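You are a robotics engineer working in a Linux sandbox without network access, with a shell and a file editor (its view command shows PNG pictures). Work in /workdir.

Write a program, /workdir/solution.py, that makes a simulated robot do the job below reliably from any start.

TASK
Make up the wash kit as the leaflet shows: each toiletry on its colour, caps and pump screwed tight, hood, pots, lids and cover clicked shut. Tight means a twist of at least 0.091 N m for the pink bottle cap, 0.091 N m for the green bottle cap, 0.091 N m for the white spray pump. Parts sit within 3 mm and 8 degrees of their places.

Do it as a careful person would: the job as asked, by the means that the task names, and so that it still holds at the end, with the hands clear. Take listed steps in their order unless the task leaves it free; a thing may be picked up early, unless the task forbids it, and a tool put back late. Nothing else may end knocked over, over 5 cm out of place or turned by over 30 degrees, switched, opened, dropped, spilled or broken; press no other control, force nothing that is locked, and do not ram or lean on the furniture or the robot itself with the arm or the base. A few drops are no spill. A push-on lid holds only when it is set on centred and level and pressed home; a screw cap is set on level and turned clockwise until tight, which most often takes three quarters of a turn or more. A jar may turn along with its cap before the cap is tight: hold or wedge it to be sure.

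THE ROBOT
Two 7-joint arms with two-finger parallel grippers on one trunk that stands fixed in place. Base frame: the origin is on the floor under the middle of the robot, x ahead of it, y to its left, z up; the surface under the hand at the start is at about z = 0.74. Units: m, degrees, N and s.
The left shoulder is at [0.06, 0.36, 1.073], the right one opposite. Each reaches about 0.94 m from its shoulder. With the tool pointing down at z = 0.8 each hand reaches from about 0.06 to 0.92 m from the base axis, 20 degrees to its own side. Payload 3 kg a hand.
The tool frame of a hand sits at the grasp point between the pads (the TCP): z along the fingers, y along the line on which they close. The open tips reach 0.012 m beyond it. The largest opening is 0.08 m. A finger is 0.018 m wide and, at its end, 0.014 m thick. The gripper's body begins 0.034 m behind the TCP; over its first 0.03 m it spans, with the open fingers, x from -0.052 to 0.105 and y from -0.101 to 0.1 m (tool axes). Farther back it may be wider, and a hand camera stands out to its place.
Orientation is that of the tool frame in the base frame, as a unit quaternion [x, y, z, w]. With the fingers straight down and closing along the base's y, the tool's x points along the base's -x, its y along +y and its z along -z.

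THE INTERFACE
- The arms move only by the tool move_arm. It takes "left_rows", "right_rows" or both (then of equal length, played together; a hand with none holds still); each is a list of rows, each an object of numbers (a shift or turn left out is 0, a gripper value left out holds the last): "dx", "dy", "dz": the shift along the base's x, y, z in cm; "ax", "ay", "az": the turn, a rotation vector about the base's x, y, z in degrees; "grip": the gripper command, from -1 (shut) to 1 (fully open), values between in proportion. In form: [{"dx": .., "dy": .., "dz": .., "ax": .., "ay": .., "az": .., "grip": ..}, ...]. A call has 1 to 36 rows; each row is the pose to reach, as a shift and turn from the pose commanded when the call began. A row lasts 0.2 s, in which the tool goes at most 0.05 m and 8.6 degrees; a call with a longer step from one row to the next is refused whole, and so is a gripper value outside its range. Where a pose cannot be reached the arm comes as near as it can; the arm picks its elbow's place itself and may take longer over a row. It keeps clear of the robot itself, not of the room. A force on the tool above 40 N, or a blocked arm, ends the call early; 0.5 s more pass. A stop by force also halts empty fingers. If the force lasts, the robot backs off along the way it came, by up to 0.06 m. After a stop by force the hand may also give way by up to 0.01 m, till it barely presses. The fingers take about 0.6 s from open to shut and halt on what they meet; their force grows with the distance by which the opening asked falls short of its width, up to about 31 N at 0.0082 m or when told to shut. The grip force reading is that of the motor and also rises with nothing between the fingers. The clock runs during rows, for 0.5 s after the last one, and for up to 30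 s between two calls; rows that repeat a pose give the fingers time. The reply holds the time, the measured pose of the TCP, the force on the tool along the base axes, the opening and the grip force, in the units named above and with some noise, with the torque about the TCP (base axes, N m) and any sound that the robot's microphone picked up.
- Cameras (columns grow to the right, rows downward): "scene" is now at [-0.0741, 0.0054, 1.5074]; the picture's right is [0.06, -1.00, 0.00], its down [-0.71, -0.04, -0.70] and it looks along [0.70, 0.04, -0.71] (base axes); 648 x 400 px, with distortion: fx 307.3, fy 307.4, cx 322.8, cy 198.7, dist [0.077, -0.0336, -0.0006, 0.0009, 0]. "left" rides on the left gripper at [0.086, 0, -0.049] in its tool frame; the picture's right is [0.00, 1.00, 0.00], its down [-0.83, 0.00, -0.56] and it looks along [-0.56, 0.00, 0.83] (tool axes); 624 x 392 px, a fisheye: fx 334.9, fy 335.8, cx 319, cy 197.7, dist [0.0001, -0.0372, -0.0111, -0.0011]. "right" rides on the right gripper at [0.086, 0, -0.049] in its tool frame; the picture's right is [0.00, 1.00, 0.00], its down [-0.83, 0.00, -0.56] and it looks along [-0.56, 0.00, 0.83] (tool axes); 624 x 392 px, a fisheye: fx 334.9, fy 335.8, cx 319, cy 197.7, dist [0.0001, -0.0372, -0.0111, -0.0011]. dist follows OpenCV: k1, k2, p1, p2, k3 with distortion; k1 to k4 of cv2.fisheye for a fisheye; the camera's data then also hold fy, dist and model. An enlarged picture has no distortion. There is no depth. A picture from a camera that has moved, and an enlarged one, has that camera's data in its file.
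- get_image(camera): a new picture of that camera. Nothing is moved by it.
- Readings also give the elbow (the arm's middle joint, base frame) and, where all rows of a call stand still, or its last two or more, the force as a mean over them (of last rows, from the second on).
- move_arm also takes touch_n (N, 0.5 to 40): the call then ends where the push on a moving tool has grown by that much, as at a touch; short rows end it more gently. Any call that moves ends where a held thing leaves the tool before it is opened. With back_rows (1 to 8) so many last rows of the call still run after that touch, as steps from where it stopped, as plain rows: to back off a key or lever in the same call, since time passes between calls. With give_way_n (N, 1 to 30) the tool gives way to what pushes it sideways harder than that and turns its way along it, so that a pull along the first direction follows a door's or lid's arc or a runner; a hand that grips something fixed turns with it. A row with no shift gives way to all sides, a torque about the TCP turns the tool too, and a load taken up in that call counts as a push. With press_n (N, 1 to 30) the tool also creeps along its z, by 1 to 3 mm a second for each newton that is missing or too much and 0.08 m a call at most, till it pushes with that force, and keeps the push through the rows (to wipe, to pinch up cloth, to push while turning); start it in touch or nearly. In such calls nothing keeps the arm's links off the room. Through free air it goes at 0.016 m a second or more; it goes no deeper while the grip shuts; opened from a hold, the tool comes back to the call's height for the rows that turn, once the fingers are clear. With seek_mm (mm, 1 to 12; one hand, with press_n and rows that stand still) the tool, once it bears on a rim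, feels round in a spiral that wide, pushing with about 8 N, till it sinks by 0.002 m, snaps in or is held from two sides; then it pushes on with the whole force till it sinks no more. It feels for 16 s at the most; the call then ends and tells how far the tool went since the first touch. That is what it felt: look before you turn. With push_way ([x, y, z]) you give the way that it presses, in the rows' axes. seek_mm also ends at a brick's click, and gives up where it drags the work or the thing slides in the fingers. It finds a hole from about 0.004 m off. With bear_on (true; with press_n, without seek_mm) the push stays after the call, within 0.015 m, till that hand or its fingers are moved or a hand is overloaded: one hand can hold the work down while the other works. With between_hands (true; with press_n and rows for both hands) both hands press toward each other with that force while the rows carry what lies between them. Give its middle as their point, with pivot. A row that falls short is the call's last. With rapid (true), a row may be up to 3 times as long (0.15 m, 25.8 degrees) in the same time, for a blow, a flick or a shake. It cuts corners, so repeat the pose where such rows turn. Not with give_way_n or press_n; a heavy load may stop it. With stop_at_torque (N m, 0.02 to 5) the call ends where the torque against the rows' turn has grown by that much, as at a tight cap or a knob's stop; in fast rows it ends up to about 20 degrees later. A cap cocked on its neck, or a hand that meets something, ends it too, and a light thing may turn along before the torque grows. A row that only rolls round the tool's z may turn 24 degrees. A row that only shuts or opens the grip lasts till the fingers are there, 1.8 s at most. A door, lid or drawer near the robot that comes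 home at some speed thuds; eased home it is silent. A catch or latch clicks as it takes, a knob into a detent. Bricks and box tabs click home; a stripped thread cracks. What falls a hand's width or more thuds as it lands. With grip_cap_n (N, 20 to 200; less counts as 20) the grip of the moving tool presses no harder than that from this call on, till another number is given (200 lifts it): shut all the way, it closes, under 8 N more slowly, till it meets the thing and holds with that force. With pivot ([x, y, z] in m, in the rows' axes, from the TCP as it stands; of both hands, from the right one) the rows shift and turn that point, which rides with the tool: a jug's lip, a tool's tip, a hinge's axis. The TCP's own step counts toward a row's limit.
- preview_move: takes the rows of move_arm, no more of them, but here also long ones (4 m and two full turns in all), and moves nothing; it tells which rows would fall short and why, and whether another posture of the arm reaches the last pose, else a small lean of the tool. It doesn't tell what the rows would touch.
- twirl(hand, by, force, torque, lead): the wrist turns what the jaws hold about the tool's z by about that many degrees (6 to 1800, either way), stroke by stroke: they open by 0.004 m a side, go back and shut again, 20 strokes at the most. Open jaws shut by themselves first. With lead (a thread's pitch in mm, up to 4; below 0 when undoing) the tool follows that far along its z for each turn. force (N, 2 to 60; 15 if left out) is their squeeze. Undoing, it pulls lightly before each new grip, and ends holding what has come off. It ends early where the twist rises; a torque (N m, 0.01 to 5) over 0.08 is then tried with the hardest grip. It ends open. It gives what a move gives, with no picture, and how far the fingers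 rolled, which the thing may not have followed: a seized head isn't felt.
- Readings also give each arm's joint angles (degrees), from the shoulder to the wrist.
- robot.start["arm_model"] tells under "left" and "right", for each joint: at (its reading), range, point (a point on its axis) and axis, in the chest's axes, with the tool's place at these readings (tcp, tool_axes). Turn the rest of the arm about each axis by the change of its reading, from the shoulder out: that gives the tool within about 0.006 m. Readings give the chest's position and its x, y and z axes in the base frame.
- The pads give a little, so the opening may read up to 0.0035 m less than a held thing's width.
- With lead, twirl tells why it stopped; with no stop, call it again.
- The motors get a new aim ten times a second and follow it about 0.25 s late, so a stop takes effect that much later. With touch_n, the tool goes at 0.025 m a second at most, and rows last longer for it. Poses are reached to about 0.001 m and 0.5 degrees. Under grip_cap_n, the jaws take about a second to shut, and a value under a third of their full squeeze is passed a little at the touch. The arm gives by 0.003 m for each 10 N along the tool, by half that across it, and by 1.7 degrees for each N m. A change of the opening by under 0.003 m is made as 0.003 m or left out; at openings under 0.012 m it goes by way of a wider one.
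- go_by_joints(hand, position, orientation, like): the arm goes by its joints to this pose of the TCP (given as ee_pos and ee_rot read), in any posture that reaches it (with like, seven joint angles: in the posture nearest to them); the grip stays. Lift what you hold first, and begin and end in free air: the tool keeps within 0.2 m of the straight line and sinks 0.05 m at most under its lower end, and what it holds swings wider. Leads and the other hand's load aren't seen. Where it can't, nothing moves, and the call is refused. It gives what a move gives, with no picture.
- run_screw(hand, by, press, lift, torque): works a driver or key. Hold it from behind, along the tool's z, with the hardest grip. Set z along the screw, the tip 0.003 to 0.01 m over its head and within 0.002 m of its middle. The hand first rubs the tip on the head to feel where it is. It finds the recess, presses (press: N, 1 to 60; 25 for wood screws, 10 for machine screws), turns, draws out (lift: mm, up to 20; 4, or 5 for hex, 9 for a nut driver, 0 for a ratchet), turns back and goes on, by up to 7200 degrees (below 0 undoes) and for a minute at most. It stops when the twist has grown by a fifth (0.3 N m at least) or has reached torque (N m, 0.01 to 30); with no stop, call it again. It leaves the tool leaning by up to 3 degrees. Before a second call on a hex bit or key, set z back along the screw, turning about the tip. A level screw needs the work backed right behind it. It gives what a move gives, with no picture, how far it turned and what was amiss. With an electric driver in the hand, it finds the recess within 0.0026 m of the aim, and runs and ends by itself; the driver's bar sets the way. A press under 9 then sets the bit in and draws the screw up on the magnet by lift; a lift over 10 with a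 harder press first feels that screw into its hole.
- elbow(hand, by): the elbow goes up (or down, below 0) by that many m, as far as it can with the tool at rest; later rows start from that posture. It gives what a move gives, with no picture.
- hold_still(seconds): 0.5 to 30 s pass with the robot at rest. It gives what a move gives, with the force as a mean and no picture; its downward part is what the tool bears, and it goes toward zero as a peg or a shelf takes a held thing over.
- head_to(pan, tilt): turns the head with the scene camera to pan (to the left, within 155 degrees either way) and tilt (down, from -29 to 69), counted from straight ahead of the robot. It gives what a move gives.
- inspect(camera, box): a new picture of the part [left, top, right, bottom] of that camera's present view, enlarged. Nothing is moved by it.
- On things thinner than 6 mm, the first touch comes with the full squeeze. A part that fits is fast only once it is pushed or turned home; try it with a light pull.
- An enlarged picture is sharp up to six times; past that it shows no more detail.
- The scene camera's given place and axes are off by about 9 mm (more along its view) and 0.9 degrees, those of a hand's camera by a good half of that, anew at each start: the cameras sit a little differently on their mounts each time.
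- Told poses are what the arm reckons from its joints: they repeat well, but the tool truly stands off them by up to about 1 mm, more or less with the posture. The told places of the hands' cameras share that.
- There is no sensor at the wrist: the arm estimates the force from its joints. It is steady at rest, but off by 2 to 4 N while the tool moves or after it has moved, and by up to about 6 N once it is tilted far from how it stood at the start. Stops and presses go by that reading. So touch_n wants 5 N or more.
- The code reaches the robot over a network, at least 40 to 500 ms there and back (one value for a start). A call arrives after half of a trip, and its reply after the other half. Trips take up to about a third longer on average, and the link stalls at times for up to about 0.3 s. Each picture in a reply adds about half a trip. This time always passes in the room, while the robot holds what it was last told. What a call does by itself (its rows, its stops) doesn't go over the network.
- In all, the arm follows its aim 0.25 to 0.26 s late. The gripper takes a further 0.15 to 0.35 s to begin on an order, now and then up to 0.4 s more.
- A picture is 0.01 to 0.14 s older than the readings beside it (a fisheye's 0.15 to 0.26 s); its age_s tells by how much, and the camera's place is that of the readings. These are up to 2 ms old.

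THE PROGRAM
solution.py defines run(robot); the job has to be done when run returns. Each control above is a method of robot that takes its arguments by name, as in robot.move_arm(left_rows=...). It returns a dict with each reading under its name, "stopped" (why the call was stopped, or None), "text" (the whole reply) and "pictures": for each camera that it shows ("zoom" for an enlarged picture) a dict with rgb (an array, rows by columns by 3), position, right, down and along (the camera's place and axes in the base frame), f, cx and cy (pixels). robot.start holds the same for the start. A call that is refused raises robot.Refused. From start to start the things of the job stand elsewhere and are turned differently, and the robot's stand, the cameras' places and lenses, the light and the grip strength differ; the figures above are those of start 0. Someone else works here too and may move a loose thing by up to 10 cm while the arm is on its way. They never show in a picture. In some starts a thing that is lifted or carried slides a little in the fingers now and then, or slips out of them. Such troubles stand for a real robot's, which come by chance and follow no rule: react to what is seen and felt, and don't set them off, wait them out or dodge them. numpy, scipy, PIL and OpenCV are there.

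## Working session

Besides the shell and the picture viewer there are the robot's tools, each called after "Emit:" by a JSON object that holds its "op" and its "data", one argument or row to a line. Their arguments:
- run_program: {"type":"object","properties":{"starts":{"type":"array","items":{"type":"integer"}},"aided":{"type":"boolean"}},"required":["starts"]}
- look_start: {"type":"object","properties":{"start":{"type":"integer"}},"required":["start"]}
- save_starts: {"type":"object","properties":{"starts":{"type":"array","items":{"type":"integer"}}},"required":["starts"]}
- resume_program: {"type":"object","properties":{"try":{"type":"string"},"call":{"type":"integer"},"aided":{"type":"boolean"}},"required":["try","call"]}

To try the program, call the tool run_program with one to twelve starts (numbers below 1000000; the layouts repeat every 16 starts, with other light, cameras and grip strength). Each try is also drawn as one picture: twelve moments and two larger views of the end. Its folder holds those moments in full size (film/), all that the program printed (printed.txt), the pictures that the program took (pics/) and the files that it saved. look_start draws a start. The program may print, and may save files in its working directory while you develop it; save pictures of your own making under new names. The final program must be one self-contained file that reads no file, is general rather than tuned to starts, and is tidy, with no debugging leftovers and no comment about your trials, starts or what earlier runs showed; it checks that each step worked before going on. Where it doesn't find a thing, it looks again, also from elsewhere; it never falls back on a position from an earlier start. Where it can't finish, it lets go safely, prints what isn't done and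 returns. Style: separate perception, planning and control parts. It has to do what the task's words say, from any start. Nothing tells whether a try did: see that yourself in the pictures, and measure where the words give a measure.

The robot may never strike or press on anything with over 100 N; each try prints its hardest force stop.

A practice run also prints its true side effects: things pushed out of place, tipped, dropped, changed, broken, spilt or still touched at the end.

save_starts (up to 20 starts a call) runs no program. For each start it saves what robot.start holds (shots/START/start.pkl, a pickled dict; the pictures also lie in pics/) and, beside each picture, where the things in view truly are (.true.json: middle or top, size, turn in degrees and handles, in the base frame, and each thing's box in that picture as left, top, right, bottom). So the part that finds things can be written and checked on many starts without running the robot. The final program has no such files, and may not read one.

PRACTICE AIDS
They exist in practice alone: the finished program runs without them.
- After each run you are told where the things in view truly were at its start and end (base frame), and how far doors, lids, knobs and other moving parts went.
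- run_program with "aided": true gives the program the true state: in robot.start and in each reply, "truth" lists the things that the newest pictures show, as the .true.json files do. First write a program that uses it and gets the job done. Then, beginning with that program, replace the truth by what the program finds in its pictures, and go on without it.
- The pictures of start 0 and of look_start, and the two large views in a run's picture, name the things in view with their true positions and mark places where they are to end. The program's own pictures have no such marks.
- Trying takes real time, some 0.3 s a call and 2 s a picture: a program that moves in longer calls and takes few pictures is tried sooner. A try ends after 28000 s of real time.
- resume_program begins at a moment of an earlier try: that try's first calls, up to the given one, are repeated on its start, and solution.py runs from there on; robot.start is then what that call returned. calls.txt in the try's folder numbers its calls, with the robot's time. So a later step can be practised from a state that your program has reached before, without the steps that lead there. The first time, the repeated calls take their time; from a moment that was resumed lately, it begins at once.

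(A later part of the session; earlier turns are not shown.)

```bash
cd /workdir; sed -n 1,340p src/3_planning.py
```

```text
# ======================================================================================
# Planning
# ======================================================================================

DOWN = np.diag([-1.0, 1.0, -1.0])
TIP, FINGER_HALF = 13.0, 9.0
CAMERA_PLACE, CAMERA_SLANT = np.array([86.0, 0.0, -49.0]), 34.06
CLEAR_HEIGHT, SINKING = NOMINAL_TABLE + 240, 55.0
UPPER_ARM, FOREARM, WRIST_OFFSET, HAND_LENGTH = 326.6, 392.8, 88.0, 207.0
BODY = np.array([  # boxes in the tool's frame, for y > 0: x from, to; y from, to; z from, to
    (-19, 19, -102, 102, -48, -34), (-24, 24, -102, 102, -66, -48), (-32, 32, -102, 102, -126, -66),
    (-53, -24, -21, 21, -77, -39), (72, 110, -15, 15, -86, -46), (24, 91, -7, 7, -104, -68),
    (-48, 48, -48, 48, -280, -100)], float)
FINGER = np.array([(-9, 9, 0, 14, -7, 8), (-10.5, 10.5, 0, 20, -16, -7), (-10.5, 10.5, 0, 26.5, -35, -16)], float)
BODY_POINTS = surface([block(z0, z1, (x1 - x0) / 2, y1, ((x0 + x1) / 2, 0)) for x0, x1, _, y1, z0, z1 in BODY], 10)


def attitude(heading, pitch=0.0):
    """The tool's axes. At heading 0 the camera is on the robot's side; pitch turns the fingers away from it."""
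    return turn("ZY", (heading, -pitch)) @ DOWN


def heading_of(tool):
    return yaw_of(tool[:3, :3] @ DOWN)


def hand_boxes(opening):
    return np.vstack([BODY, FINGER + np.array([0, 0, 1, 1, 0, 0]) * opening / 2])


def finger_points(opening, step=1.5):
    boxes = FINGER + np.array([0, 0, 1, 1, 0, 0]) * opening / 2
    points = surface([block(z0, z1 + (TIP - z1) * (z1 > 0), x1, (y1 - y0) / 2, (0, (y0 + y1) / 2)) for _, x1, y0, y1, z0, z1 in boxes], step)
    return np.vstack([points, points * (1, -1, 1)])


def box_gaps(points, boxes):
    """The distance of each point to the nearest box; below 0 inside one."""
    gaps = np.maximum(boxes[:, 0::2] - points[:, None], points[:, None] - boxes[:, 1::2])
    return (np.linalg.norm(np.maximum(gaps, 0), axis=2) + np.minimum(gaps.max(axis=2), 0)).min(axis=1)


class Reach:
    """What an arm can do, with its elbow up."""

    def __init__(self, sign):
        self.sign, self.shoulder = sign, np.array([60.0, 360.0 * sign, 1073.0])

    def bearing(self, place):
        return np.degrees(np.arctan2(*(place - self.shoulder)[1::-1]))

    def posture(self, tool):
        """How far the wrist is from the shoulder, its roll from mid-range, its bend, and the forearm's roll."""
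        axis = tool[:3, 2]
        hinge = tool[:3, 3] - HAND_LENGTH * axis - self.shoulder
        across = np.r_[hinge[:2], 0] / np.linalg.norm(hinge[:2])
        for _ in range(5):
            wrist = hinge - WRIST_OFFSET * across
            span, level = np.linalg.norm(wrist), np.linalg.norm(wrist[:2])
            corner = np.arccos(min(1.0, (span ** 2 + FOREARM ** 2 - UPPER_ARM ** 2) / (2 * span * FOREARM)))
            slope = np.arctan2(wrist[2], level) - corner - np.radians(12)
            forearm = np.r_[np.cos(slope) * wrist[:2] / level, np.sin(slope)]
            aside = forearm - (forearm @ axis) * axis
            across = across + 2 * aside / np.linalg.norm(aside)
            across = across - (across @ axis) * axis
            across /= np.linalg.norm(across)
        roll = np.degrees(np.arctan2(across @ tool[:3, 1], -across @ tool[:3, 0]))
        outward = np.arctan2(axis[1] * forearm[0] - axis[0] * forearm[1], (axis @ forearm) * forearm[2] - axis[2])
        return span, wrap(roll - 45 * self.sign), np.degrees(np.arcsin(np.linalg.norm(aside))), np.degrees(outward)

    def cost(self, tool):
        span, roll, bend, outward = self.posture(tool)
        strains = np.array([(span - 680) / 34, (abs(roll) - 100) / 50, (25 - bend) / 16, (abs(outward) - 85) / 60])
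        return 3 * (np.maximum(strains, 0) ** 2).sum() if strains.max() <= 1 else np.inf

    def passes(self, start, end):
        """Whether the wrist can follow a straight move."""
        return all(self.cost(tool) < np.inf for tool in self.between(start, end, np.linspace(0, 1, 2 + int(self.sweep(start, end)[1] / 5))))

    def unwound(self, tool):
        """The tool's heading, counted the way that the wrist turns to get there, and its lean about x and y."""
        near = self.bearing(tool[:3, 3]) - self.posture(tool)[1] - 45 * self.sign
        lean = np.array([tool[1, 2], -tool[0, 2]]) / np.sinc(np.arccos(min(1, -tool[2, 2])) / np.pi)
        return np.r_[near + wrap(heading_of(tool) - near), np.degrees(lean)]

    def between(self, start, end, fractions):
        first, last = self.unwound(start), self.unwound(end)
        steps = [(start[:3, 3] + f * (end - start)[:3, 3], first + f * (last - first)) for f in fractions]
        return [twist((*place, *lean, 0)) @ make_pose(rotation=attitude(heading)) for place, (heading, *lean) in steps]

    def sweep(self, start, end):
        """The length of a move, and the angle that it turns."""
        turned = self.unwound(end) - self.unwound(start)
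        return distance(start, end), abs(turned[0]) + np.linalg.norm(turned[1:])

    def paced(self, line, speed):
        """Poses, one for each row, that go along a line of poses, ease in and out, and sink slowly where they may meet something."""
        def duration(start, end):
            length, angle = self.sweep(start, end)
            sunk = min(start[2, 3], CLEAR_HEIGHT) - min(end[2, 3], CLEAR_HEIGHT)
            return max(length / speed * 5, sunk / SINKING * 5, angle / 7.5) + 1e-6

        rows = np.cumsum([0, *map(duration, line, line[1:])])
        count = int(np.ceil(rows[-1] + 1.05)) if rows[-1] > 0.002 else 0
        pace = np.minimum(np.minimum(np.arange(1, count + 1), np.arange(count, 0, -1)), 2.0)
        at = np.interp(np.cumsum(pace) / max(pace.sum(), 1) * rows[-1], rows, np.arange(len(line)))
        return [self.between(line[k], line[k + 1], [f - k])[0] for k, f in zip(np.minimum(at, len(line) - 2).astype(int), at)]


class Obstacles:
    """Points on things, and the table."""

    def __init__(self, points, table):
        self.points, self.table = points, table

    def near(self, place, radius):
        return Obstacles(self.points[np.linalg.norm(self.points[:, :2] - place[:2], axis=1) < radius], self.table)

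    def gap(self, frame, boxes, enough=30.0):
        """How far boxes in a frame (mirrored in its y) are from the nearest thing."""
        up = frame[2, :3] * (1, -np.sign(frame[2, 1]), 1)
        lowest = frame[2, 3] + np.minimum(boxes[:, 0::2] * up, boxes[:, 1::2] * up).sum(axis=1).min()
        local = apply(inverse(frame), self.points[self.points[:, 2] > lowest - enough])
        local[:, 1] = abs(local[:, 1])
        local = local[((local > boxes[:, 0::2].min(axis=0) - enough) & (local < boxes[:, 1::2].max(axis=0) + enough)).all(axis=1)]
        return min(box_gaps(local, boxes).min(initial=enough), lowest - self.table)

    def hand_gap(self, tool, opening, lifts=(0,), enough=8.0):
        """The least room round the hand as it comes straight down to a pose."""
        boxes, least = hand_boxes(opening), enough
        for lift in lifts:
            least = min(least, self.gap(raised(tool, lift), boxes, enough))
            if least < 0:
                break
        return least

    def relief(self, margin):
        """A function that tells how high things stand within a margin of places, (x, y)."""
        def cells(places):
            return tuple(np.clip((places[..., k] - low) / 4, 0, 399).astype(int) for k, low in enumerate((0, -800)))

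        heights = np.full((400, 400), self.table, np.float32)
        np.maximum.at(heights, cells(self.points), self.points[:, 2])
        heights = cv2.dilate(heights, cv2.getStructuringElement(cv2.MORPH_ELLIPSE, (margin // 2 + 1,) * 2))
        return lambda places: heights[cells(places)]

    def shade(self, eye, points):
        """The share of the points that cannot be seen from a place."""
        rays = points - eye
        lengths = np.linalg.norm(rays, axis=1)
        along = (self.points - eye) @ (rays / lengths[:, None]).T
        aside = ((self.points - eye) ** 2).sum(axis=1)[:, None] - along ** 2
        return ((aside < 9) & (along > 0) & (along < lengths - 5)).any(axis=0).mean()


def cheapest(options, cost, most=1):
    """The best of (least cost, option) pairs by a further cost, which is worked out only where it can matter."""
    best = []
    for least, option in sorted(options, key=lambda pair: pair[0]):
        if least == np.inf or len(best) >= most and least >= best[most - 1][0]:
            break
        best = sorted(best + [(least + cost(option), option)], key=lambda pair: pair[0])
    return [pair for pair in best[:most] if pair[0] < np.inf]


def room_cost(gap, wanted=6.0, least=0.5):
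    return 12 * ramp(gap, wanted, 0) ** 2 if gap >= least else np.inf


def viewpoint(target, heading, slant, span):
    """The tool's pose at which its camera looks at a point, slant degrees off the vertical."""
    axes = attitude(heading, slant - CAMERA_SLANT)
    along = np.array([-np.sin(np.radians(CAMERA_SLANT)), 0, np.cos(np.radians(CAMERA_SLANT))])
    return make_pose(target - axes @ (span * along + CAMERA_PLACE), axes)


def plan_look(reach, obstacles, points, heading, slant, span, screens=None, wanted=None):
    """A free pose, near the one asked for, that faces the points and sees the wanted ones past the screens."""
    target, wanted = (points.min(axis=0) + points.max(axis=0)) / 2, points if wanted is None else wanted
    obstacles, screens = obstacles.near(target, span + 250), (screens or obstacles).near(target, span)
    options = []
    for swing, lean, farther in itertools.product(range(-180, 180, 20), (0, -12, 10, 22), (0, 35, 80)):
        tool = viewpoint(target, heading + swing, slant + lean, span + farther)
        options.append((abs(swing) / 40 + abs(lean) / 12 + farther / 50 + reach.cost(tool), tool))

    def cost(tool):
        return (room_cost(obstacles.hand_gap(tool, 80, enough=18), 18, 10)
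                + 8 * screens.shade(apply(tool, CAMERA_PLACE), wanted[::max(1, len(wanted) // 16)]))

    best = cheapest(options, cost)
    if not best:
        raise Trouble("there is no place to look from")
    return best[0][1]


def plan_way(reach, obstacles, start, end, opening, margin=12.0):
    """Up, across and down with an empty hand. One that goes far stays above anything that may stand on the table."""
    def clear(tool):
        return obstacles.hand_gap(tool, opening, enough=margin) >= margin

    length, angle = reach.sweep(start, end)
    if offset(start, end) > 150:
        obstacles = Obstacles(obstacles.points, obstacles.table + TUBE.height)
    fractions = np.linspace(0, 1, int(max(length / 20, angle / 10)) + 2)
    low = min(start[2, 3], end[2, 3])
    for height in np.arange(low, low + 330, 10):
        corners = [raised(pose, max(height - pose[2, 3], 0)) for pose in (start, end)]
        if all(map(clear, corners)) and all(map(clear, reach.between(*corners, fractions))):
            return corners + [end]
    raise Trouble("there is no free way")


SWERVES = [np.zeros(2)] + [far * turn("z", angle)[:2, 0] for far in (110, 230) for angle in range(0, 360, 45)]


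def plan_carry(reach, obstacles, start, end, opening, load):
    """Up, along a curve and down with a load, given as points in the tool's frame. The curve keeps it low
    and over the bare table as far as it can."""
    def profile(places):
        steps = np.linalg.norm(np.gradient(places, axis=0), axis=1)
        needed = (near(places[:, None] + swept[..., :2]) + 14 - swept[..., 2]).max(axis=1)
        needed[[0, -1]] = np.maximum(needed[[0, -1]] + (6, 0), (start[2, 3], end[2, 3]))
        heights = (needed - 1.5 * abs(steps.cumsum() - steps.cumsum()[:, None])).max(axis=1)
        lengths = np.maximum(np.hypot(steps, np.gradient(heights)), 3 * angle / len(places))
        lengths[[0, -1]] += 0.4 * (heights[[0, -1]] - (start[2, 3], end[2, 3]))
        risks = (0.25 + ramp(heights + underside[:, 2] - obstacles.table, 10, 80) + 3 * ramp(places[:, 0], 570, 520)
                 + 1.2 * (around(places + underside[:, :2]) > obstacles.table + 5))
        return lengths @ risks if steps.max() < 16 else np.inf, np.c_[places, heights]

    def tools(line):
        return [make_pose(place, axes) for place, axes in zip(line, rotations)]

    length, angle = reach.sweep(start, end)
    along = np.linspace(0, 1, int(min(8 + length / 5 + angle / 5, 90)))[:, None]
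    rotations = np.array([tool[:3, :3] for tool in reach.between(start, end, along[:, 0])])
    swept = np.vstack([BODY_POINTS, finger_points(opening, 7), load[::4]]).astype(np.float32) @ rotations.transpose(0, 2, 1).astype(np.float32)
    underside = np.c_[rotations[:, :2] @ load.mean(axis=0), (rotations[:, 2] @ load.T).min(axis=1)]
    near, around = obstacles.relief(20), obstacles.relief(36)
    straight = start[:2, 3] + along * (end - start)[:2, 3]
    curves = [straight + 3 * along * (1 - along) * ((1 - along) * first + along * last) for first in SWERVES for last in SWERVES]
    _, line = cheapest([profile(curve.astype(np.float32)) for curve in curves],
                       lambda line: 10 * np.minimum([reach.cost(tool) for tool in tools(line)[::4]], 50).sum())[0]
    return tools(line)[0], tools(line), end


@dataclass
class Hold:
    """A way to take a thing. spots: where the fingertips come down to, in its own frame; turns: headings
    of the hand in that frame; drop: how far above its seat it has to be let go for the fingers to fit."""
    width: float
    spots: tuple
    turns: tuple = (0,)
    pitches: tuple = (0,)
    drop: float = 0.0
    play: float = 14.0
    squeeze: float = 5.5
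    release: float = 7.0
    risk: float = 0.0


ANY_TURN = tuple(range(0, 360, 15))
LEANS = (0, 15, -15, 25, -25, 35, -35, 45, -45)
WALL_HOLDS = [Hold(3, ((0, -53.5, 16), (-54, -53.5, 16), (54, -53.5, 16)), (0, 180), (0, 15, -15), play=16),
              Hold(3, ((-80.5, -27, 16), (80.5, -27, 16), (-80.5, 27, 16), (80.5, 27, 16)), (90, 270), (0, 15, -15), play=16)]
RACK_HOLDS = [Hold(4, ((0, 0, 8),), (0, 180), (0, 15, -15))]
HOLDS = {
    **{SHAPES[f"{colour} bottle"]: [Hold(20, ((0, 0, 63.5),), ANY_TURN, (0, 15, -15, 25, -25))] for colour in ("pink", "green", "blue")},
    **{SHAPES[f"{colour} cap"]: [Hold(27.4, ((0, 0, 6),), squeeze=10)] for colour in ("pink", "green")},
    SHAPES["hood"]: [Hold(23.6, ((0, 0, 7),))],
    SHAPES["orange pot"]: [Hold(43, ((0, 0, 15),), pitches=LEANS, drop=6, squeeze=4)],
    SHAPES["purple pot"]: [Hold(43, ((0, 0, 9),), pitches=LEANS, squeeze=4)],
    SHAPES["pot lid"]: [Hold(43.4, ((0, 0, 2.5),), pitches=LEANS)],
    NOZZLE: [Hold(20, ((0, 0, 7),)), Hold(20, ((0, 0, 6.5),), pitches=LEANS[1:7], risk=5)],
    PUMP: [Hold(27.4, ((0, 0, 56),), squeeze=10)],
    HOLDER: [Hold(40.6, ((0, 0, 10),), pitches=LEANS, drop=11)],
    SOAP: [Hold(32.8, ((0, 0, 12.5),), pitches=LEANS, drop=6.5)]
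    + [Hold(32.8, ((-side * back, 0, z),), pitches=(side * lean,), drop=19 - z)
       for side in (1, -1) for lean, back, z in ((15, 16, 9), (25, 16, 7), (35, 14, 7))],
    SOAP_LID: [Hold(45.5, ((-side * back, 0, 7.3),), pitches=(side * 15, side * 22), drop=5, squeeze=3, release=0, risk=1.5 * (back - 19))
               for side in (1, -1) for back in (19, 20.5, 22, 23.5, 25)],
    TUBE: [Hold(2.5, ((0, 0, 83),), (0, 180), (0, 15, -15), play=20)],
    COVER: [Hold(14.5, ((0, 0, 100.5),), play=20, squeeze=10), Hold(58, ((0, 0, 100.5),), (90,), LEANS[1:], squeeze=10)],
    LONG_DIVIDER: [Hold(4, ((0, 0, 8), (14, 0, 8), (-14, 0, 8)), pitches=(0, 15, -15))],
    SHORT_DIVIDER: [Hold(4, ((-15, 0, 8), (15, 0, 8), (-30, 0, 8), (30, 0, 8)), pitches=(0, 15, -15))],
}
TABLE_HOLDS = {  # what may stand far off can also be taken across its corners
    SOAP: [Hold(32.8, ((0, 0, 8),), pitches=LEANS)],
    SOAP_LID: [Hold(46.2, ((0, 0, 6),), pitches=LEANS), Hold(57, ((0, 0, 6),), (45,), LEANS, risk=3)],
    COVER: HOLDS[COVER] + [Hold(59, ((0, 0, 100.5),), (77, 90, 103), LEANS + (55, -55), squeeze=10, risk=3)],
}
APPROACH = (0, 12, 25, 40, 60, 85)
PAD_SPOTS = ((0, 3), (0, 8), (5, 8), (-5, 8))  # x and z in the tool's frame
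MEETING = (620, 0, 920)  # where one hand passes a thing to the other
ROOM_FOR_SOAP_LID = upright(-3.2, 3.2)  # the pots wait there, off the middle of their cell


@dataclass
class Transfer:
    """grasp: the tool in the thing's frame; spins: the turns about its axis that are applied at its source and goal."""
    hold: Hold
    grasp: np.ndarray
    spins: tuple


def table_holds(shape):
    """The holds by which a thing is moved about on the open table."""
    return TABLE_HOLDS.get(shape) or [replace(hold, drop=0, pitches=LEANS) for hold in HOLDS[shape]]


def fingertips_at(point, heading, pitch):
    """The tool's pose at which the lowest edge of the fingers is at a point."""
    axes = attitude(heading, pitch)
    corner = axes @ (FINGER_HALF * np.sign(pitch), 0, TIP)
    contact = axes @ (0.7 * FINGER_HALF * np.clip(pitch / 25, -1, 1), 0, TIP)
    return make_pose(point - np.r_[contact[:2], corner[2]], axes)


def best_spin(reach, obstacles, pose, period, grasp, opening, like=None):
    """Of the turns that leave a thing looking the same, the one at which a grasp is easiest, after its cost.
    like: a pose of the tool from which it should not have to turn far."""
    def tool(spin):
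        return pose @ upright(yaw=spin) @ grasp

    def turning(spin):
        return abs(wrap(heading_of(tool(spin)) - reach.bearing(pose[:3, 3]))) / 200 if like is None else reach.sweep(like, tool(spin))[1] / 90

    options = [(reach.cost(tool(spin)) + turning(spin), spin) for spin in range(0, 360, period or 15)]
    best = cheapest(options, lambda spin: room_cost(obstacles.hand_gap(tool(spin), opening, APPROACH)))
    return best[0] if best else (np.inf, 0)


def plan_transfers(reach, obstacles, source, goal, period, holds, most):
    """Ways to take a thing from one pose to another, each after its cost, best first."""
    options = [(abs(pitch) / 15 + hold.drop / 5 + hold.risk + k / 2, Transfer(hold, fingertips_at(np.array(spot), heading, pitch), ()))
               for hold in holds for k, spot in enumerate(hold.spots) for heading in hold.turns for pitch in hold.pitches]
    at_source, at_goal = obstacles.near(source[:3, 3], 330), obstacles.near(goal[:3, 3], 330)

    def cost(way):
        put = best_spin(reach, at_goal, raised(goal, way.hold.drop), period, way.grasp, way.hold.width + way.hold.release)
        if put[0] == np.inf:
```

```bash
cd /workdir; sed -n 340,700p src/3_planning.py
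```

```text
        if put[0] == np.inf:
            return np.inf
        take = best_spin(reach, at_source, source, period, way.grasp, way.hold.width + way.hold.play, goal @ upright(yaw=put[1]) @ way.grasp)
        way.spins = take[1], put[1]
        return take[0] + put[0] + (period > 0 and take[1] != put[1])

    return cheapest(options, cost, most)


def taking_cost(reach, obstacles, tool, opening):
    """The cost of coming down to a pose with the very tips of the fingers clear."""
    cost = reach.cost(tool)
    if cost == np.inf or obstacles.hand_gap(tool @ upright(z=TIP - FINGER[0, 5]), opening) < 0.3:
        return np.inf
    return cost + room_cost(obstacles.hand_gap(tool, opening, APPROACH), 4, 0.8) / 3


def fallen_grasps(reach, obstacles, shape, pose):
    """Ways, each after its cost, to take a fallen thing with the fingers closing level and square to its axis."""
    sides = sorted(range(0, 360, shape.period or 10), key=lambda side: abs((pose @ upright(yaw=side))[2, 1]))
    sides = [90, 270] if shape is TUBE else range(0, 360, shape.period or 30) if abs(pose[2, 2]) > 0.95 else sides[:2]
    obstacles, ways = obstacles.near(pose[:3, 3], 330), []
    for side, (height, width), pitch, (x, z) in itertools.product(sides, FALLS[shape].waists, range(0, 360, 6), PAD_SPOTS):
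        grasp = upright(z=height, yaw=side) @ make_pose(rotation=attitude(0, pitch)) @ upright(-x, 0, -z)
        if (pose @ grasp)[2, 2] < -0.4 and box_gaps(apply(inverse(grasp), shape.points[::5]), BODY).min() > 1.5:
            for play in (14, 6):
                cost = taking_cost(reach, obstacles, pose @ grasp, width + play) + (abs(x) + z) / 6 + (14 - play) / 3
                if cost < np.inf:
                    ways.append((cost, side, Transfer(Hold(width, (), play=play, squeeze=4.5), grasp, (0, 0))))
                    break
    return sorted(ways, key=lambda way: way[0])


def plan_righting(reach, obstacles, shape, pose, spots):
    """Ways to turn a fallen thing onto its foot at one of some spots, or onto its side if it is upside down:
    (transfer, goal), best first. The hand turns about the line on which its fingers close."""
    def cost(option):
        way, lean, spot = option["way"], option["lean"], option["spot"]
        room, option["spin"] = best_spin(reach, obstacles, raised(spot, way.hold.drop), 0, lean @ way.grasp,
                                         way.hold.width + way.hold.release, pose @ way.grasp)
        put = spot @ upright(yaw=option["spin"]) @ lean @ way.grasp
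        return room if room < np.inf and reach.passes(pose @ way.grasp, put) else np.inf

    fall, table, options = FALLS[shape], Obstacles(np.zeros((0, 3)), obstacles.table), []
    obstacles = obstacles.near(pose[:3, 3], 600)
    tilts, slack = ((0,), fall.steady) if tilt_of(pose) < 125 else ((fall.tilts[0], -fall.tilts[0]), 16)
    for least, side, way in fallen_grasps(reach, obstacles, shape, pose):
        for tilt, left in itertools.product(tilts, (0, 0.5, -0.5, 1, -1) if slack else (0,)):
            lean = resting(shape, turn("zy", (-side, tilt + left * slack)))
            tool = spots[0] @ lean @ way.grasp
            drop = max(0, 0.4 * fall.drop - table.hand_gap(tool @ upright(z=TIP - FINGER[0, 5]), 0))
            if drop < fall.drop and tool[2, 2] < -0.3:
                dropping = replace(way, hold=replace(way.hold, drop=drop))
                options += [(least + 3 * abs(left) + 4 * drop / fall.drop + k, dict(way=dropping, lean=lean, spot=spot))
                            for k, spot in enumerate(spots)]
    best = cheapest(sorted(options, key=lambda option: option[0])[:300], cost, 6)
    return [(option["way"], option["spot"] @ upright(yaw=option["spin"]) @ option["lean"]) for _, option in best]


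def plan_laying(reach, obstacles, shape, pose, spots, seats):
    """Ways to move a fallen thing, as it lies, to one of some spots from which it can be righted at one of some seats."""
    tilt, grasps = min(FALLS[shape].tilts, key=lambda tilt: abs(tilt - tilt_of(pose))), fallen_grasps(reach, obstacles, shape, pose)
    for spot, yaw in itertools.product(spots if grasps else [], (90, 135, 45, 180, -90, 0)):
        frame, near = upright(*spot[:3, 3], yaw * reach.sign), obstacles.near(spot[:3, 3], 330)
        goals = [(way, frame @ resting(shape, turn("zy", (flip - side, tilt)))) for _, side, way in grasps[:150] for flip in (0, 180)]
        ways = cheapest([(k / 30 + 4 * tilt_of(DOWN @ (goal @ way.grasp)[:3, :3]) / 45, (way, goal)) for k, (way, goal) in enumerate(goals)
                         if (goal @ way.grasp)[2, 2] < -0.5],
                        lambda option: taking_cost(reach, near, option[1] @ option[0].grasp, option[0].hold.width + option[0].hold.release))
        for _, (way, goal) in ways:
            if (Obstacles(near.points, -np.inf).gap(goal, shape.box) > 8 and reach.passes(pose @ way.grasp, goal @ way.grasp)
                    and plan_righting(reach, obstacles, shape, goal, seats)):
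                yield way, goal


def edge_grasps(reach, obstacles, shape, pose):
    """Ways, each after its cost, to pinch a divider that lies flat by its edges, towards one end."""
    obstacles, half_length = obstacles.near(pose[:3, 3], 380), shape.box[0, 1]
    for face, end, inset, heading, pitch, play in itertools.product((90, -90), (1, -1), (10, 20, 28), (0, 180), (0, 12, -12), (14, 6)):
        grasp = make_pose((end * (half_length - inset), 0, shape.middle[2]), turn("x", face)) @ fingertips_at(np.array([0, 0, -1.6]), heading, pitch)
        if (pose @ grasp)[2, 2] < -0.5:
            cost = taking_cost(reach, obstacles, raised(pose @ grasp, 2), shape.height + play) + abs(pitch) / 4 + (14 - play) / 3
            if cost < np.inf:
                yield cost, Transfer(Hold(shape.height, (), play=play, squeeze=8, release=16), grasp, (0, 0))


def plan_handover(giver, taker, obstacles, shape, pose):
    """Ways for one hand to pinch a flat divider and to hold it out so that the other can take it by its faces:
    (the giver's transfer, the pose in which the hands meet, the taker's transfer), best first."""
    def cost(option):
        pinch, _, way = option
        hand = Obstacles(apply(pinch.grasp, np.vstack([BODY_POINTS, finger_points(shape.height + 16, 5)])), -np.inf)
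        return room_cost(hand.hand_gap(way.grasp, way.hold.width + way.hold.play, APPROACH, 14), 14, 6)

    takes = [(abs(pitch) / 15 + abs(x) / 25, Transfer(HOLDS[shape][0], fingertips_at(np.array([x, 0, 8]), heading, pitch), (0, 0)))
             for x, heading, pitch in itertools.product((0, 25, -25, 40, -40), (0, 180), (0, 15, -15))]
    options = []
    for (least, pinch), yaw, lean in itertools.product(edge_grasps(giver, obstacles, shape, pose), (0, 20, -20, 180, 160, 200), (45, -45)):
        meeting = upright(*MEETING, yaw) @ make_pose(rotation=turn("x", lean))
        if meeting[1, 2] * taker.sign > 0 and (meeting @ pinch.grasp)[2, 2] < -0.5:
            least += giver.cost(meeting @ pinch.grasp) + abs(wrap(yaw, 180)) / 40
            options += [(least + more + taker.cost(meeting @ way.grasp), (pinch, meeting, way)) for more, way in takes
                        if way.grasp[0, 3] * pinch.grasp[0, 3] <= 0]
    return [option for _, option in cheapest(options, cost, 12)]


def setting_down(reach, obstacles, spots, way, like):
    """The poses, at some spots, in which a divider that is held can be stood on the table."""
    for spot in spots:
        cost, spin = best_spin(reach, obstacles.near(spot[:3, 3], 330), spot, 180, way.grasp, way.hold.width + way.hold.play, like)
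        if cost < 8:
            yield spot @ upright(yaw=spin)


def way_in(shape, goal, entry):
    """The poses through which a thing goes down to a seat. A divider enters one end first, and is leaned on that end."""
    if shape not in DIVIDERS or not entry:
        return [raised(goal, entry + 3)]
    steps = ((-1.7, -5, -16), (-1.7, 5, -6), (0.7, 5.5, -5), (1, 6.5, 6.5), (0.3, 9, 9))
    return [goal @ twist((shift, 0, entry - (first + last) / 2, 0, np.degrees((first - last) / 2 / shape.box[0, 1]), 0))
            for shift, first, last in steps]


def plan_push(reach, obstacles, top, opening):
    """The tool's poses, best first, at which its fingertips bear on a point."""
    options = []
    for heading, pitch in itertools.product(range(0, 360, 15), (0, 15, -15, 25, -25, 35, -35, 45, -45)):
        axes = attitude(heading, pitch)
        tool = make_pose(top - axes @ (FINGER_HALF * np.sign(pitch), 0, TIP), axes)
        options.append((reach.cost(tool) + abs(pitch) / 15 + abs(wrap(heading - reach.bearing(top))) / 200, tool))
    obstacles = obstacles.near(top, 330)
    return [tool for _, tool in cheapest(options, lambda tool: room_cost(obstacles.hand_gap(tool, opening, (-3, 12, 25, 40, 60))), 8)]


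BEARINGS = np.array([np.cos(np.radians(np.arange(0, 360, 2))), np.sin(np.radians(np.arange(0, 360, 2)))])
TABLE_TOP = (rectangle(0, 200, 590, (730, 0))[:, :2] @ BEARINGS).max(axis=0)
HAND_ROOM = 100.0


def footprint(shape, *poses):
    """How far a thing, swept through poses, reaches along each bearing."""
    return np.max([(apply(pose, shape.points)[:, :2] @ BEARINGS).max(axis=0) for pose in poses], axis=0)


def floor_gap(first, second):
    """The distance between footprints; below 0 where they overlap."""
    return (-first - np.roll(second, BEARINGS.shape[1] // 2, axis=-1)).max(axis=-1)


def free_spots(reach, shape, pose, footprints, most=10):
    """Poses on the table, well apart, at which a thing stands clear of all others; those that are near and roomy come first."""
    grid = np.array(list(itertools.product(range(550, 860, 10), reach.sign * np.arange(-160, 560, 10))), float)
    shifts, stretch = grid - pose[:2, 3], np.maximum(np.linalg.norm(grid - reach.shoulder[:2], axis=1) - 700, 0)
    prints = footprint(shape, pose) + shifts @ BEARINGS
    gaps = np.min([floor_gap(prints, other) for other in footprints], axis=0) * ((prints - TABLE_TOP).max(axis=1) < 0)
    costs = np.linalg.norm(shifts, axis=1) - 3 * np.minimum(gaps, 80) + 4 * stretch
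    chosen = []
    for k in np.argsort(costs):
        if len(chosen) < most and gaps[k] > 12 and stretch[k] < 90 and all(np.linalg.norm(shifts[k] - other) > 35 for other in chosen):
            chosen.append(shifts[k])
    return [upright(*shift) @ pose for shift in chosen]


def plan_drawing(reach, obstacles, shape, pose, footprints):
    """Ways to draw a thing out into the open with the fingertips on its top: the tool's first and last pose, best first."""
    points, own = apply(pose, shape.points), footprint(shape, pose)
    waist = apply(pose, (0, 0, 61) if shape is PUMP else shape.middle)
    top = points[np.argmax(points[:, 2] - 0.5 * np.linalg.norm(points[:, :2] - waist[:2], axis=1))]
    tools = plan_push(reach, obstacles, top, 0)
    for spot in free_spots(reach, shape, pose, footprints, 40):
        shift = upright(*(spot - pose)[:2, 3] * 60 / max(offset(spot, pose), 60))
        swept = footprint(shape, pose, shift @ pose)
        if offset(spot, pose) > 25 and all(floor_gap(swept, other) > min(floor_gap(own, other), 5) - 2 for other in footprints):
            for tool in tools:
                if min(obstacles.hand_gap(way, 0) for way in reach.between(tool, shift @ tool, (0.3, 0.6, 1))) > 1:
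                    yield tool, shift @ tool


def rack_goal(reach, rack, leaflet):
    """Where the rack has to be drawn for the long divider, its farthest, to be in reach and clear of the leaflet."""
    for pull in range(0, 150, 5):
        goal = rack @ upright(y=-pull)
        tool = goal @ fingertips_at(apply(BOARDS["rack"]["long divider"], (0, 0, 8)), 0, 0)
        if reach.posture(tool)[0] < 706 and leaflet.hand_gap(tool, 20) > 7:
            break
    return goal


def case_goal(reaches, case, fixed, loose, reserved):
    """A pose near the case's own at which both hands reach all of it, with few things in the way."""
    def strain(pose):
        spans = [reach.posture(fingertips_at(apply(pose, (*CELLS[cell], 70)), 0, 0))[0]
                 for reach, cell in zip(reaches, ("blue", "pink"))]
        return sum(12 * ramp(span, 675, 715) ** 2 + 100 * (span > 708) for span in spans) + (wrap(yaw_of(pose) + 90) / 15) ** 2

    def hindrance(pose):
        swept = footprint(CASE, case, pose)
        if min(floor_gap(footprint(CASE, pose), other) for other in fixed + [reserved]) < 12:
            return np.inf
        return (sum(np.inf for other in fixed if floor_gap(swept, other) < 3)
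                + sum(2 for other in loose if floor_gap(swept, other) < 8))

    options = [(strain(case) - 2, case)]
    for x, y, yaw in itertools.product(range(630, 720, 10), range(-45, 46, 15), range(-104, -75, 7)):
        pose = upright(x, y, case[2, 3], yaw)
        options.append((strain(pose) + offset(pose, case) / 60 + abs(wrap(yaw - yaw_of(case))) / 40, pose))
    best = cheapest(options, hindrance)
    return best[0][1] if best else case


FALLEN = "fallen"  # the base of a part that lies anyhow


class World:
    """Where the things are, and which sits on which."""

    def __init__(self):
        self.poses, self.bases, self.scenery = {}, {}, np.zeros((0, 3))

    def is_packed(self, name):
        return name in FITTINGS and self.bases.get(name) == FITTINGS[name].base

    def has_fallen(self, name):
        return self.bases.get(name) == FALLEN

    def is_lying(self, name):
        return self.has_fallen(name) and tilt_of(self.poses[name]) > (25 if SHAPES[name] in DIVIDERS else 12)

    def loose(self):
        """The parts that stand on the table by themselves."""
        return [name for name in FITTINGS if not self.bases.get(name)]

    def free_standing(self):
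        """The things that can be moved by themselves; a board shows by a part on it."""
        return ["case", *self.loose(), *(part for board in BOARDS for part in self.riders(board)[-1:])]

    def foot(self, name):
        """The lowest part of the stack that a part belongs to."""
        return self.foot(self.bases[name]) if self.bases.get(name) in FITTINGS else name

    def riders(self, name):
        return [rider for part, base in self.bases.items() if base == name for rider in (part, *self.riders(part))]

    def stack(self, name):
        return [self.foot(name), *self.riders(self.foot(name))]

    def put(self, name, pose):
        """Moves a thing, with all that is fixed to it or sits on it. The soap does not turn its holder with it."""
        if name == "soap" and self.is_packed(name):
            pose = upright(*pose[:3, 3], yaw_of(self.poses[name]))
        change = pose @ inverse(self.poses.setdefault(name, pose))
        for part in self.stack(name):
            self.poses[part] = righted(change @ self.poses[part])

    def height(self, name):
        """How far above the table a thing stands."""
        if self.is_packed(name):
            return self.height(self.bases[name]) + FITTINGS[name].seat[2, 3]
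        return BOARDS[self.bases[name]][name][2, 3] if self.bases.get(name) in BOARDS else 0.0

    def standing(self, name, table):
        pose = self.poses[name]
        return upright(*pose[:2, 3], table + self.height(name), yaw_of(pose))

    def seat(self, name):
        """Where a part belongs, as its base stands now."""
        base = FITTINGS[name].base
        yaw = yaw_of(self.poses[base if SHAPES[base].period else "case"])
        if base != "case" and SHAPES[base].period:
            yaw = yaw_of(self.poses["case"]) + wrap(yaw - yaw_of(self.poses["case"]), SHAPES[base].period)
        return upright(*self.poses[base][:3, 3], yaw) @ FITTINGS[name].seat

    def aim(self, name):
        """Where a part is let down. The soap lid has to pass its cell's rim too, so it goes halfway to that cell's middle."""
        seat = self.seat(name)
        if name != "soap lid":
            return seat
        cell = self.seat("soap holder")
        return upright(*(seat + cell)[:2, 3] / 2, seat[2, 3], yaw_of(seat + cell))

    def is_seat(self, name, pose):
        """Whether a part that is seen in a pose is in its place, if not yet fastened."""
        fitting, shape = FITTINGS[name], SHAPES[name]
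        if tilt_of(pose) > 12 or fitting.base != "case" and not self.is_packed(fitting.base):
            return False
        error = inverse(self.seat(name)) @ pose
        if shape in DIVIDERS:
            return abs(apply(error, np.outer(shape.box[0, :2], (1, 0, 0)))[:, 1:]).max() < 2.8
        askew = wrap(yaw_of(error), shape.period) if shape.period and shape is not TUBE else 0
        return np.linalg.norm(error[:2, 3]) < 6 and abs(askew) < 12 and error[2, 3] < fitting.rest + 6

    def place_of(self, name, pose, table):
        """The pose and base that go with a part that is seen after a fall."""
        fitting = FITTINGS[name]
        if self.is_seat(name, pose):
            return (righted(pose) if fitting.base == "case" and not fitting.rest else self.seat(name)), fitting.base
        if tilt_of(pose) < 6 and pose[2, 3] - table < 2.5:
            return righted(pose, SHAPES[name].middle[2]), None
        return pose, FALLEN

    def is_taken(self, place, *without):
        """Whether a place lies within a part."""
        return any(box_gaps(apply(inverse(self.poses[name]), place[None]), SHAPES[name].box)[0] < 0
                   for name in FITTINGS if name in self.poses and name not in without)

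    def cloud(self, *without):
        return np.vstack([self.scenery] + [apply(pose, SHAPES[name].points) for name, pose in self.poses.items() if name not in without])

    def footprints(self, *without):
        return {name: footprint(SHAPES[name], pose) for name, pose in self.poses.items() if name not in without}
```

```bash
cd /workdir; cat src/0_head.py src/1_parts.py
```

```text
"""Makes up the travel wash kit in the leaflet's order, with two arms and their hand cameras.

Lengths are in mm, angles in degrees; a pose is a 4 x 4 matrix in the base frame.
The parts: geometry, the kit's shapes, perception, planning, control, and the job itself.
"""
import itertools
from dataclasses import dataclass, replace

import cv2
import numpy as np
from scipy.ndimage import gaussian_filter1d, maximum_filter1d, uniform_filter1d
from scipy.optimize import least_squares
from scipy.spatial.transform import Rotation


class Trouble(Exception):
    """A step did not work out."""


class Missing(Trouble):
    """A thing is not where it was."""

    def __init__(self, name):
        super().__init__(f"the {name} is not where it was")
        self.name = name


class Blocked(Trouble):
    """A hand cannot move a thing, unless some loose parts keep off the room that it needs."""

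    def __init__(self, name, parts=(), room=()):
        super().__init__(f"there is no way to take the {name}")
        self.name, self.parts, self.room = name, parts, room


# ======================================================================================
# Geometry
# ======================================================================================

def turn(axes, angles):
    return Rotation.from_euler(axes, angles, degrees=True).as_matrix()


def make_pose(place=(0, 0, 0), rotation=np.eye(3)):
    pose = np.eye(4)
    pose[:3, :3], pose[:3, 3] = rotation, place
    return pose


def upright(x=0.0, y=0.0, z=0.0, yaw=0.0):
    return make_pose((x, y, z), turn("z", yaw))


def twist(vector):
    """The pose that shifts by vector[:3] and turns by the rotation vector vector[3:]."""
    return make_pose(vector[:3], Rotation.from_rotvec(vector[3:6], degrees=True).as_matrix())


def apply(pose, points):
    return np.asarray(points, float) @ pose[:3, :3].T + pose[:3, 3]


def inverse(pose):
    return make_pose(-pose[:3, 3] @ pose[:3, :3], pose[:3, :3].T)


def raised(pose, height):
    return upright(z=height) @ pose


def yaw_of(pose):
    return np.degrees(np.arctan2(pose[1, 0] - pose[0, 1], pose[0, 0] + pose[1, 1]))


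def bearing_of(pose):
    return np.degrees(np.arctan2(pose[1, 3], pose[0, 3]))


def righted(pose, height=0.0):
    """A pose set upright about the point at a height on its axis."""
    return upright(*apply(pose, (0, 0, height)), yaw_of(pose)) @ upright(z=-height)


def tilt_of(pose):
    return np.degrees(np.arccos(np.clip(pose[2, 2], -1, 1)))


def wrap(angle, period=360):
    return (angle + period / 2) % period - period / 2


def distance(a, b):
    return np.linalg.norm(a[:3, 3] - b[:3, 3])


def offset(a, b):
    """How far apart two poses are, seen from above."""
    return np.linalg.norm(a[:2, 3] - b[:2, 3])


def turn_between(a, b):
    """The rotation vector, in base axes, that takes pose a to pose b."""
    return Rotation.from_matrix(b[:3, :3] @ a[:3, :3].T).as_rotvec(degrees=True)


def ramp(value, zero, one):
    return np.clip((value - zero) / (one - zero), 0, 1)


# ======================================================================================
# The kit: each shape stands on its own z = 0, turned as in the case (x along the rows)
# ======================================================================================

NOMINAL_TABLE = 740.0
FLOOR, RIM, LEDGE = 4.0, 24.0, 13.4
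DOT_RADIUS = 14.95
CELLS = {"pink": (-54, 27), "green": (0, 27), "blue": (54, 27),
         "orange": (-54, -27), "yellow": (0, -27), "black": (54, -27)}
SQUARE = 5


def ring(z, a, b=None, power=2, centre=(0, 0)):
    """A level outline: an ellipse, or with a higher power a rounded square."""
    angle = np.linspace(0, 2 * np.pi, 48, endpoint=False)
    c, s = np.cos(angle), np.sin(angle)
    size = (abs(c) ** power + abs(s) ** power) ** (-1 / power)
    return np.c_[centre[0] + a * size * c, centre[1] + (b or a) * size * s, np.full(48, z)]


def rectangle(z, a, b, centre=(0, 0)):
    return np.array([(centre[0] + i * a, centre[1] + j * b, z) for i, j in ((1, 1), (-1, 1), (-1, -1), (1, -1))], float)


def lathe(*profile, power=2):
    """A convex piece from (z, half width[, half depth]) steps."""
    return np.array([ring(*step, power=power) for step in profile])


def block(z0, z1, a, b, centre=(0, 0)):
    return np.array([rectangle(z0, a, b, centre), rectangle(z1, a, b, centre)])


def bevelled(z0, z1, a, b, bevel):
    return np.array([rectangle(z, a - less, b - less) for z, less in ((z0, bevel), (z0 + bevel, 0), (z1 - bevel, 0), (z1, bevel))])


def frame_bars(z0, z1, a, b, thickness):
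    h = thickness / 2
    return ([block(z0, z1, a, h, (0, s * (b - h))) for s in (1, -1)]
            + [block(z0, z1, h, b, (s * (a - h), 0)) for s in (1, -1)])


def resample(loop, step):
    """Points at even steps round a closed line."""
    closed = np.vstack([loop, loop[:1]])
    run = np.r_[0, np.cumsum(np.linalg.norm(np.diff(closed, axis=0), axis=1))]
    at = np.linspace(0, run[-1], max(4, int(np.ceil(run[-1] / step))), endpoint=False)
    return np.stack([np.interp(at, run, closed[:, k]) for k in range(3)], axis=1)


def surface(pieces, step):
    """Points on the sides and tops of convex pieces."""
    loops = []
    for piece in pieces:
        rings = list(piece) + [0 * piece[-1] + piece[-1].mean(axis=0)]
        for low, high in zip(rings, rings[1:]):
            count = int(np.ceil(np.linalg.norm(high - low, axis=1).min() / step)) or 1
            loops += [low + (high - low) * k / count for k in range(count)]
    return np.vstack([resample(loop, step) for loop in loops])


class Shape:
    """pieces: convex pieces that show in the colour; frames: pieces of which a dark border shows;
    rims: (loop, what is inside it), seen from where it runs anticlockwise; others: pieces that only take up room;
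    period: the turn after which its outline is the same (0: round); faced: it has a front all the same."""

    def __init__(self, colour, period, pieces, rims=(), others=(), frames=(), step=3.5, faced=False):
        self.colour, self.period = colour, period
        self.pieces, self.rims, self.frames, self.others = list(pieces), list(rims), list(frames), list(others)
        self.symmetry = 360 if faced else period
        self.points = surface(self.pieces + self.others, step)
        corners = np.vstack([p.reshape(-1, 3) for p in self.pieces] + [loop for loop, _ in self.rims])
        self.corners = np.vstack([corners] + [p.reshape(-1, 3) for p in self.frames])
        self.middle = (corners.min(axis=0) + corners.max(axis=0)) / 2
        self.radius = np.linalg.norm(corners - self.middle, axis=1).max()
        self.height = self.points[:, 2].max()
        self.box = np.c_[self.points.min(axis=0), self.points.max(axis=0)].reshape(1, 6)


def hollow_foot(radius, power=2):
    return ring(0, radius, power=power)[::-1], "hollow"


def bottle_shape(colour):
    return Shape(colour, 0, [lathe((0, 20), (56.5, 20), (62.5, 10)), lathe((62.5, 10), (73.9, 10), (74.7, 9.2))],
                 [(ring(74.7, 6.9), "hollow")], faced=True)


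def pot_shape(colour):
    return Shape(colour, 0, [lathe((0, 21.4), (20.3, 21.6)), lathe((20.3, 18.2), (25.4, 18.2), (26.2, 17.2))],
                 [(ring(26.2, 15.3), "hollow"), hollow_foot(18.4)])


def cap_shape(colour, radius, height, bevel, bore):
    return Shape(colour, 0, [lathe((0, radius), (height - bevel, radius), (height, radius - bevel))], [hollow_foot(bore)])


def divider_shape(half_length):
    return Shape("navy", 180, [bevelled(0, 19.1, half_length, 1.6, 0.8)])


CASE = Shape("grey", 360, [],
             [(ring(FLOOR, DOT_RADIUS, centre=cell), colour) for colour, cell in CELLS.items()]
             + [(rectangle(RIM - 0.2, 79.1, 52.05), "hollow")],
             frame_bars(0, RIM, 82, 55, 3) + frame_bars(11, LEDGE, 85.7, 58.6, 3.6))
DIVIDERS = LONG_DIVIDER, SHORT_DIVIDER = divider_shape(78.5), divider_shape(51.5)
NOTCHES = {LONG_DIVIDER: ((-27, 0, 14.8), (27, 0, 14.8)), SHORT_DIVIDER: ((0, 0, 4.3),)}
NOZZLE = Shape("white", 0, [lathe((8.0, 10), (9.7, 10)), lathe((9.7, 4.6), (16.1, 2.9))],
               [(ring(16.2, 1.2), "hollow")], [lathe((0, 6.9), (8, 6.9))], step=2.5)
PUMP = Shape("white", 0, [lathe((53.5, 13.6), (68.4, 13.7)), lathe((68.4, 9), (73.7, 9)), lathe((73.7, 6.5), (86.2, 6.5))],
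             others=[lathe((0, 2), (53.5, 2))])
HOLDER = Shape("yellow", 90, [lathe((0, 22.8), (8.3, 23), power=SQUARE),
                              lathe((8.3, 20.3), (14.8, 20.3), (15.5, 19.5), power=SQUARE)],
               [(ring(15.4, 17.4, power=SQUARE), "hollow")])
SOAP = Shape("soap", 90, [lathe((0, 13.4), (3, 16.4), (18.1, 16.4), (21.1, 13.4), power=SQUARE)])
SOAP_LID = Shape("yellow", 90, [lathe((0, 23.1), (19.3, 23.2), (20.9, 21.6), power=SQUARE)], [hollow_foot(20.4, SQUARE)])
TUBE = Shape("black", 180, [lathe((37.3, 12.7, 11.2), (52, 14.2, 9.4)), lathe((52, 14.2, 9.4), (68, 16.2, 5.1)),
                            lathe((68, 16.2, 5.1), (82.7, 19, 0.6))],
             others=[lathe((0, 16.5), (15, 14.5), (17, 13), (37, 13)), block(83, 89, 19, 1)], faced=True)
COVER = Shape("navy", 180, [bevelled(96.7, 114.2, 29.4, 7, 1.4)], others=[block(0, 98.3, 85.8, 58.9)],
              frames=[block(0, 7.9, 85.8, 58.9)], step=6)
RACK = Shape("wood", 360, [block(0, 8, 96, 58)], others=[block(8, 14.5, 4, 6.5, (x, y)) for x in (-40, 40) for y in (-40, 0, 40)], step=5)
STAND = Shape("wood", 360, [block(0, 8, 96, 26)], others=[lathe((8, 10), (65, 10)) + (67, 0, 0)], step=5)
LEAFLET_SLOPE = np.array([130.0, 0.0, 268.0])

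SHAPES = {
    "long divider": LONG_DIVIDER, "first short divider": SHORT_DIVIDER, "second short divider": SHORT_DIVIDER,
    "pink bottle": bottle_shape("pink"), "green bottle": bottle_shape("green"), "blue bottle": bottle_shape("blue"),
    "first nozzle": NOZZLE, "second nozzle": NOZZLE, "pump": PUMP,
    "pink cap": cap_shape("pink", 13.7, 22.9, 1, 10.5), "green cap": cap_shape("green", 13.7, 22.9, 1, 10.5),
    "hood": cap_shape("blue", 11.8, 22.7, 0.8, 9.3),
    "orange pot": pot_shape("orange"), "soap holder": HOLDER, "tube": TUBE,
    "soap": SOAP, "purple pot": pot_shape("purple"),
    "soap lid": SOAP_LID, "pot lid": cap_shape("purple", 21.7, 12.3, 1.7, 18.4), "cover": COVER,
    "case": CASE, "rack": RACK, "stand": STAND,
}
IN_CELLS = {"pink": "pink bottle", "green": "green bottle", "blue": "blue bottle",
            "orange": "orange pot", "yellow": "soap holder", "black": "tube"}
BOARDS = {  # where the parts that come on a board sit on it
    "rack": {"long divider": upright(0, 40, 8), "first short divider": upright(0, 0, 8), "second short divider": upright(0, -40, 8)},
    "stand": {"first nozzle": upright(-69.3, 0, 8), "second nozzle": upright(-11.2, 0, 8), "pump": upright(67, 0, 12)},
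}


@dataclass
class Fitting:
    """How a part goes onto its base. entry: how far above its seat it has to be in line; rest: how far above
    it it lies before it is fastened; handle: the part by which it can be lifted afterwards, with all under it;
    mark: the part that shows the seat better than the base does."""
    base: str
    seat: np.ndarray
    entry: float
    fastening: str = None
    rest: float = 0.0
    handle: str = None
    mark: str = None


def in_slots(x, yaw):
    return Fitting("case", upright(x, 0, FLOOR, yaw), RIM - FLOOR, rest=4)


def in_cell(colour, handle=None):
    return Fitting("case", upright(*CELLS[colour], FLOOR), RIM - FLOOR, handle=handle)


FITTINGS = {
    "long divider": in_slots(0, 0), "first short divider": in_slots(-27, 90), "second short divider": in_slots(27, 90),
    "pink bottle": in_cell("pink"), "green bottle": in_cell("green"), "blue bottle": in_cell("blue"),
    "first nozzle": Fitting("pink bottle", upright(z=66.7), 8, "push", 1),
    "second nozzle": Fitting("green bottle", upright(z=66.7), 8, "push", 1),
    "pump": Fitting("blue bottle", upright(z=9.5), 66, "screw", 5, "pump"),
    "pink cap": Fitting("pink bottle", upright(z=63), 20, "screw", 5.5, "pink cap", "first nozzle"),
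    "green cap": Fitting("green bottle", upright(z=63), 20, "screw", 5.5, "green cap", "second nozzle"),
    "hood": Fitting("pump", upright(z=68.4), 18, "click", 1, "hood"),
    "soap holder": in_cell("yellow"), "orange pot": in_cell("orange"), "tube": in_cell("black", "tube"),
    "soap": Fitting("soap holder", upright(z=2), 14, mark="case"),
    "purple pot": Fitting("orange pot", upright(z=20.3), 6, "press", 1, "purple pot"),
    "soap lid": Fitting("soap holder", upright(z=8.3), 15, "press", 7, mark="case"),
    "pot lid": Fitting("purple pot", upright(z=20.3), 6, "press", 1, "purple pot"),
    "cover": Fitting("case", upright(z=LEDGE), 92, "click", 1.3),
}


LEAFLET = (("long divider",), ("first short divider", "second short divider"), ("pink bottle", "green bottle", "blue bottle"),
           ("first nozzle", "second nozzle", "pump"), ("pink cap", "green cap", "hood"), ("soap holder", "orange pot", "tube"),
           ("soap", "purple pot"), ("soap lid", "pot lid"), ("cover",))


@dataclass
class Fall:
    """How a part may lie after a fall. tilts: about its x, the one on its side first; waists: (height, width) at
    which the fingers can take it then; steady: the tilt from which it drops back onto its foot; drop: how far it may."""
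    tilts: tuple
    waists: tuple = ()
    steady: float = 0.0
    drop: float = 4.0


FALLS = {
    **{shape: Fall((90,)) for shape in DIVIDERS},
    **{SHAPES[f"{colour} bottle"]: Fall((90,), ((46, 40),), 10) for colour in ("pink", "green", "blue")},
    **{SHAPES[f"{colour} cap"]: Fall((90, 180), ((12, 27.4),), 24) for colour in ("pink", "green")},
    **{SHAPES[f"{colour} pot"]: Fall((90, 180), ((12, 43),), 24) for colour in ("orange", "purple")},
    SHAPES["hood"]: Fall((90, 180), ((12, 23.6),), 22),
    SHAPES["pot lid"]: Fall((90, 180), ((8, 43.4), (3, 43.4)), 30),
    NOZZLE: Fall((64, 139), ((8.9, 20),), 16),
    PUMP: Fall((90, 112), ((61, 27.4),), drop=20),
    HOLDER: Fall((90, 180), ((6, 46), (2, 46)), 30),
    SOAP: Fall((90,), ((11, 32.8),), 28),
    SOAP_LID: Fall((90, 180), ((11, 46.3),), 30),
    TUBE: Fall((98,), ((54, 28.8),), 6),
    COVER: Fall(()),
}


def uncovered(shape):
    """A shape with all that shows of it when it does not stand in anything."""
    return Shape("white", 0, shape.pieces + shape.others, shape.rims) if shape.colour == "white" else shape


def resting(shape, rotation):
    """The pose in which a shape, so turned, lies on z = 0 with its middle over the origin."""
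    return make_pose(-np.r_[(rotation @ shape.middle)[:2], (shape.points @ rotation[2]).min()], rotation)
```

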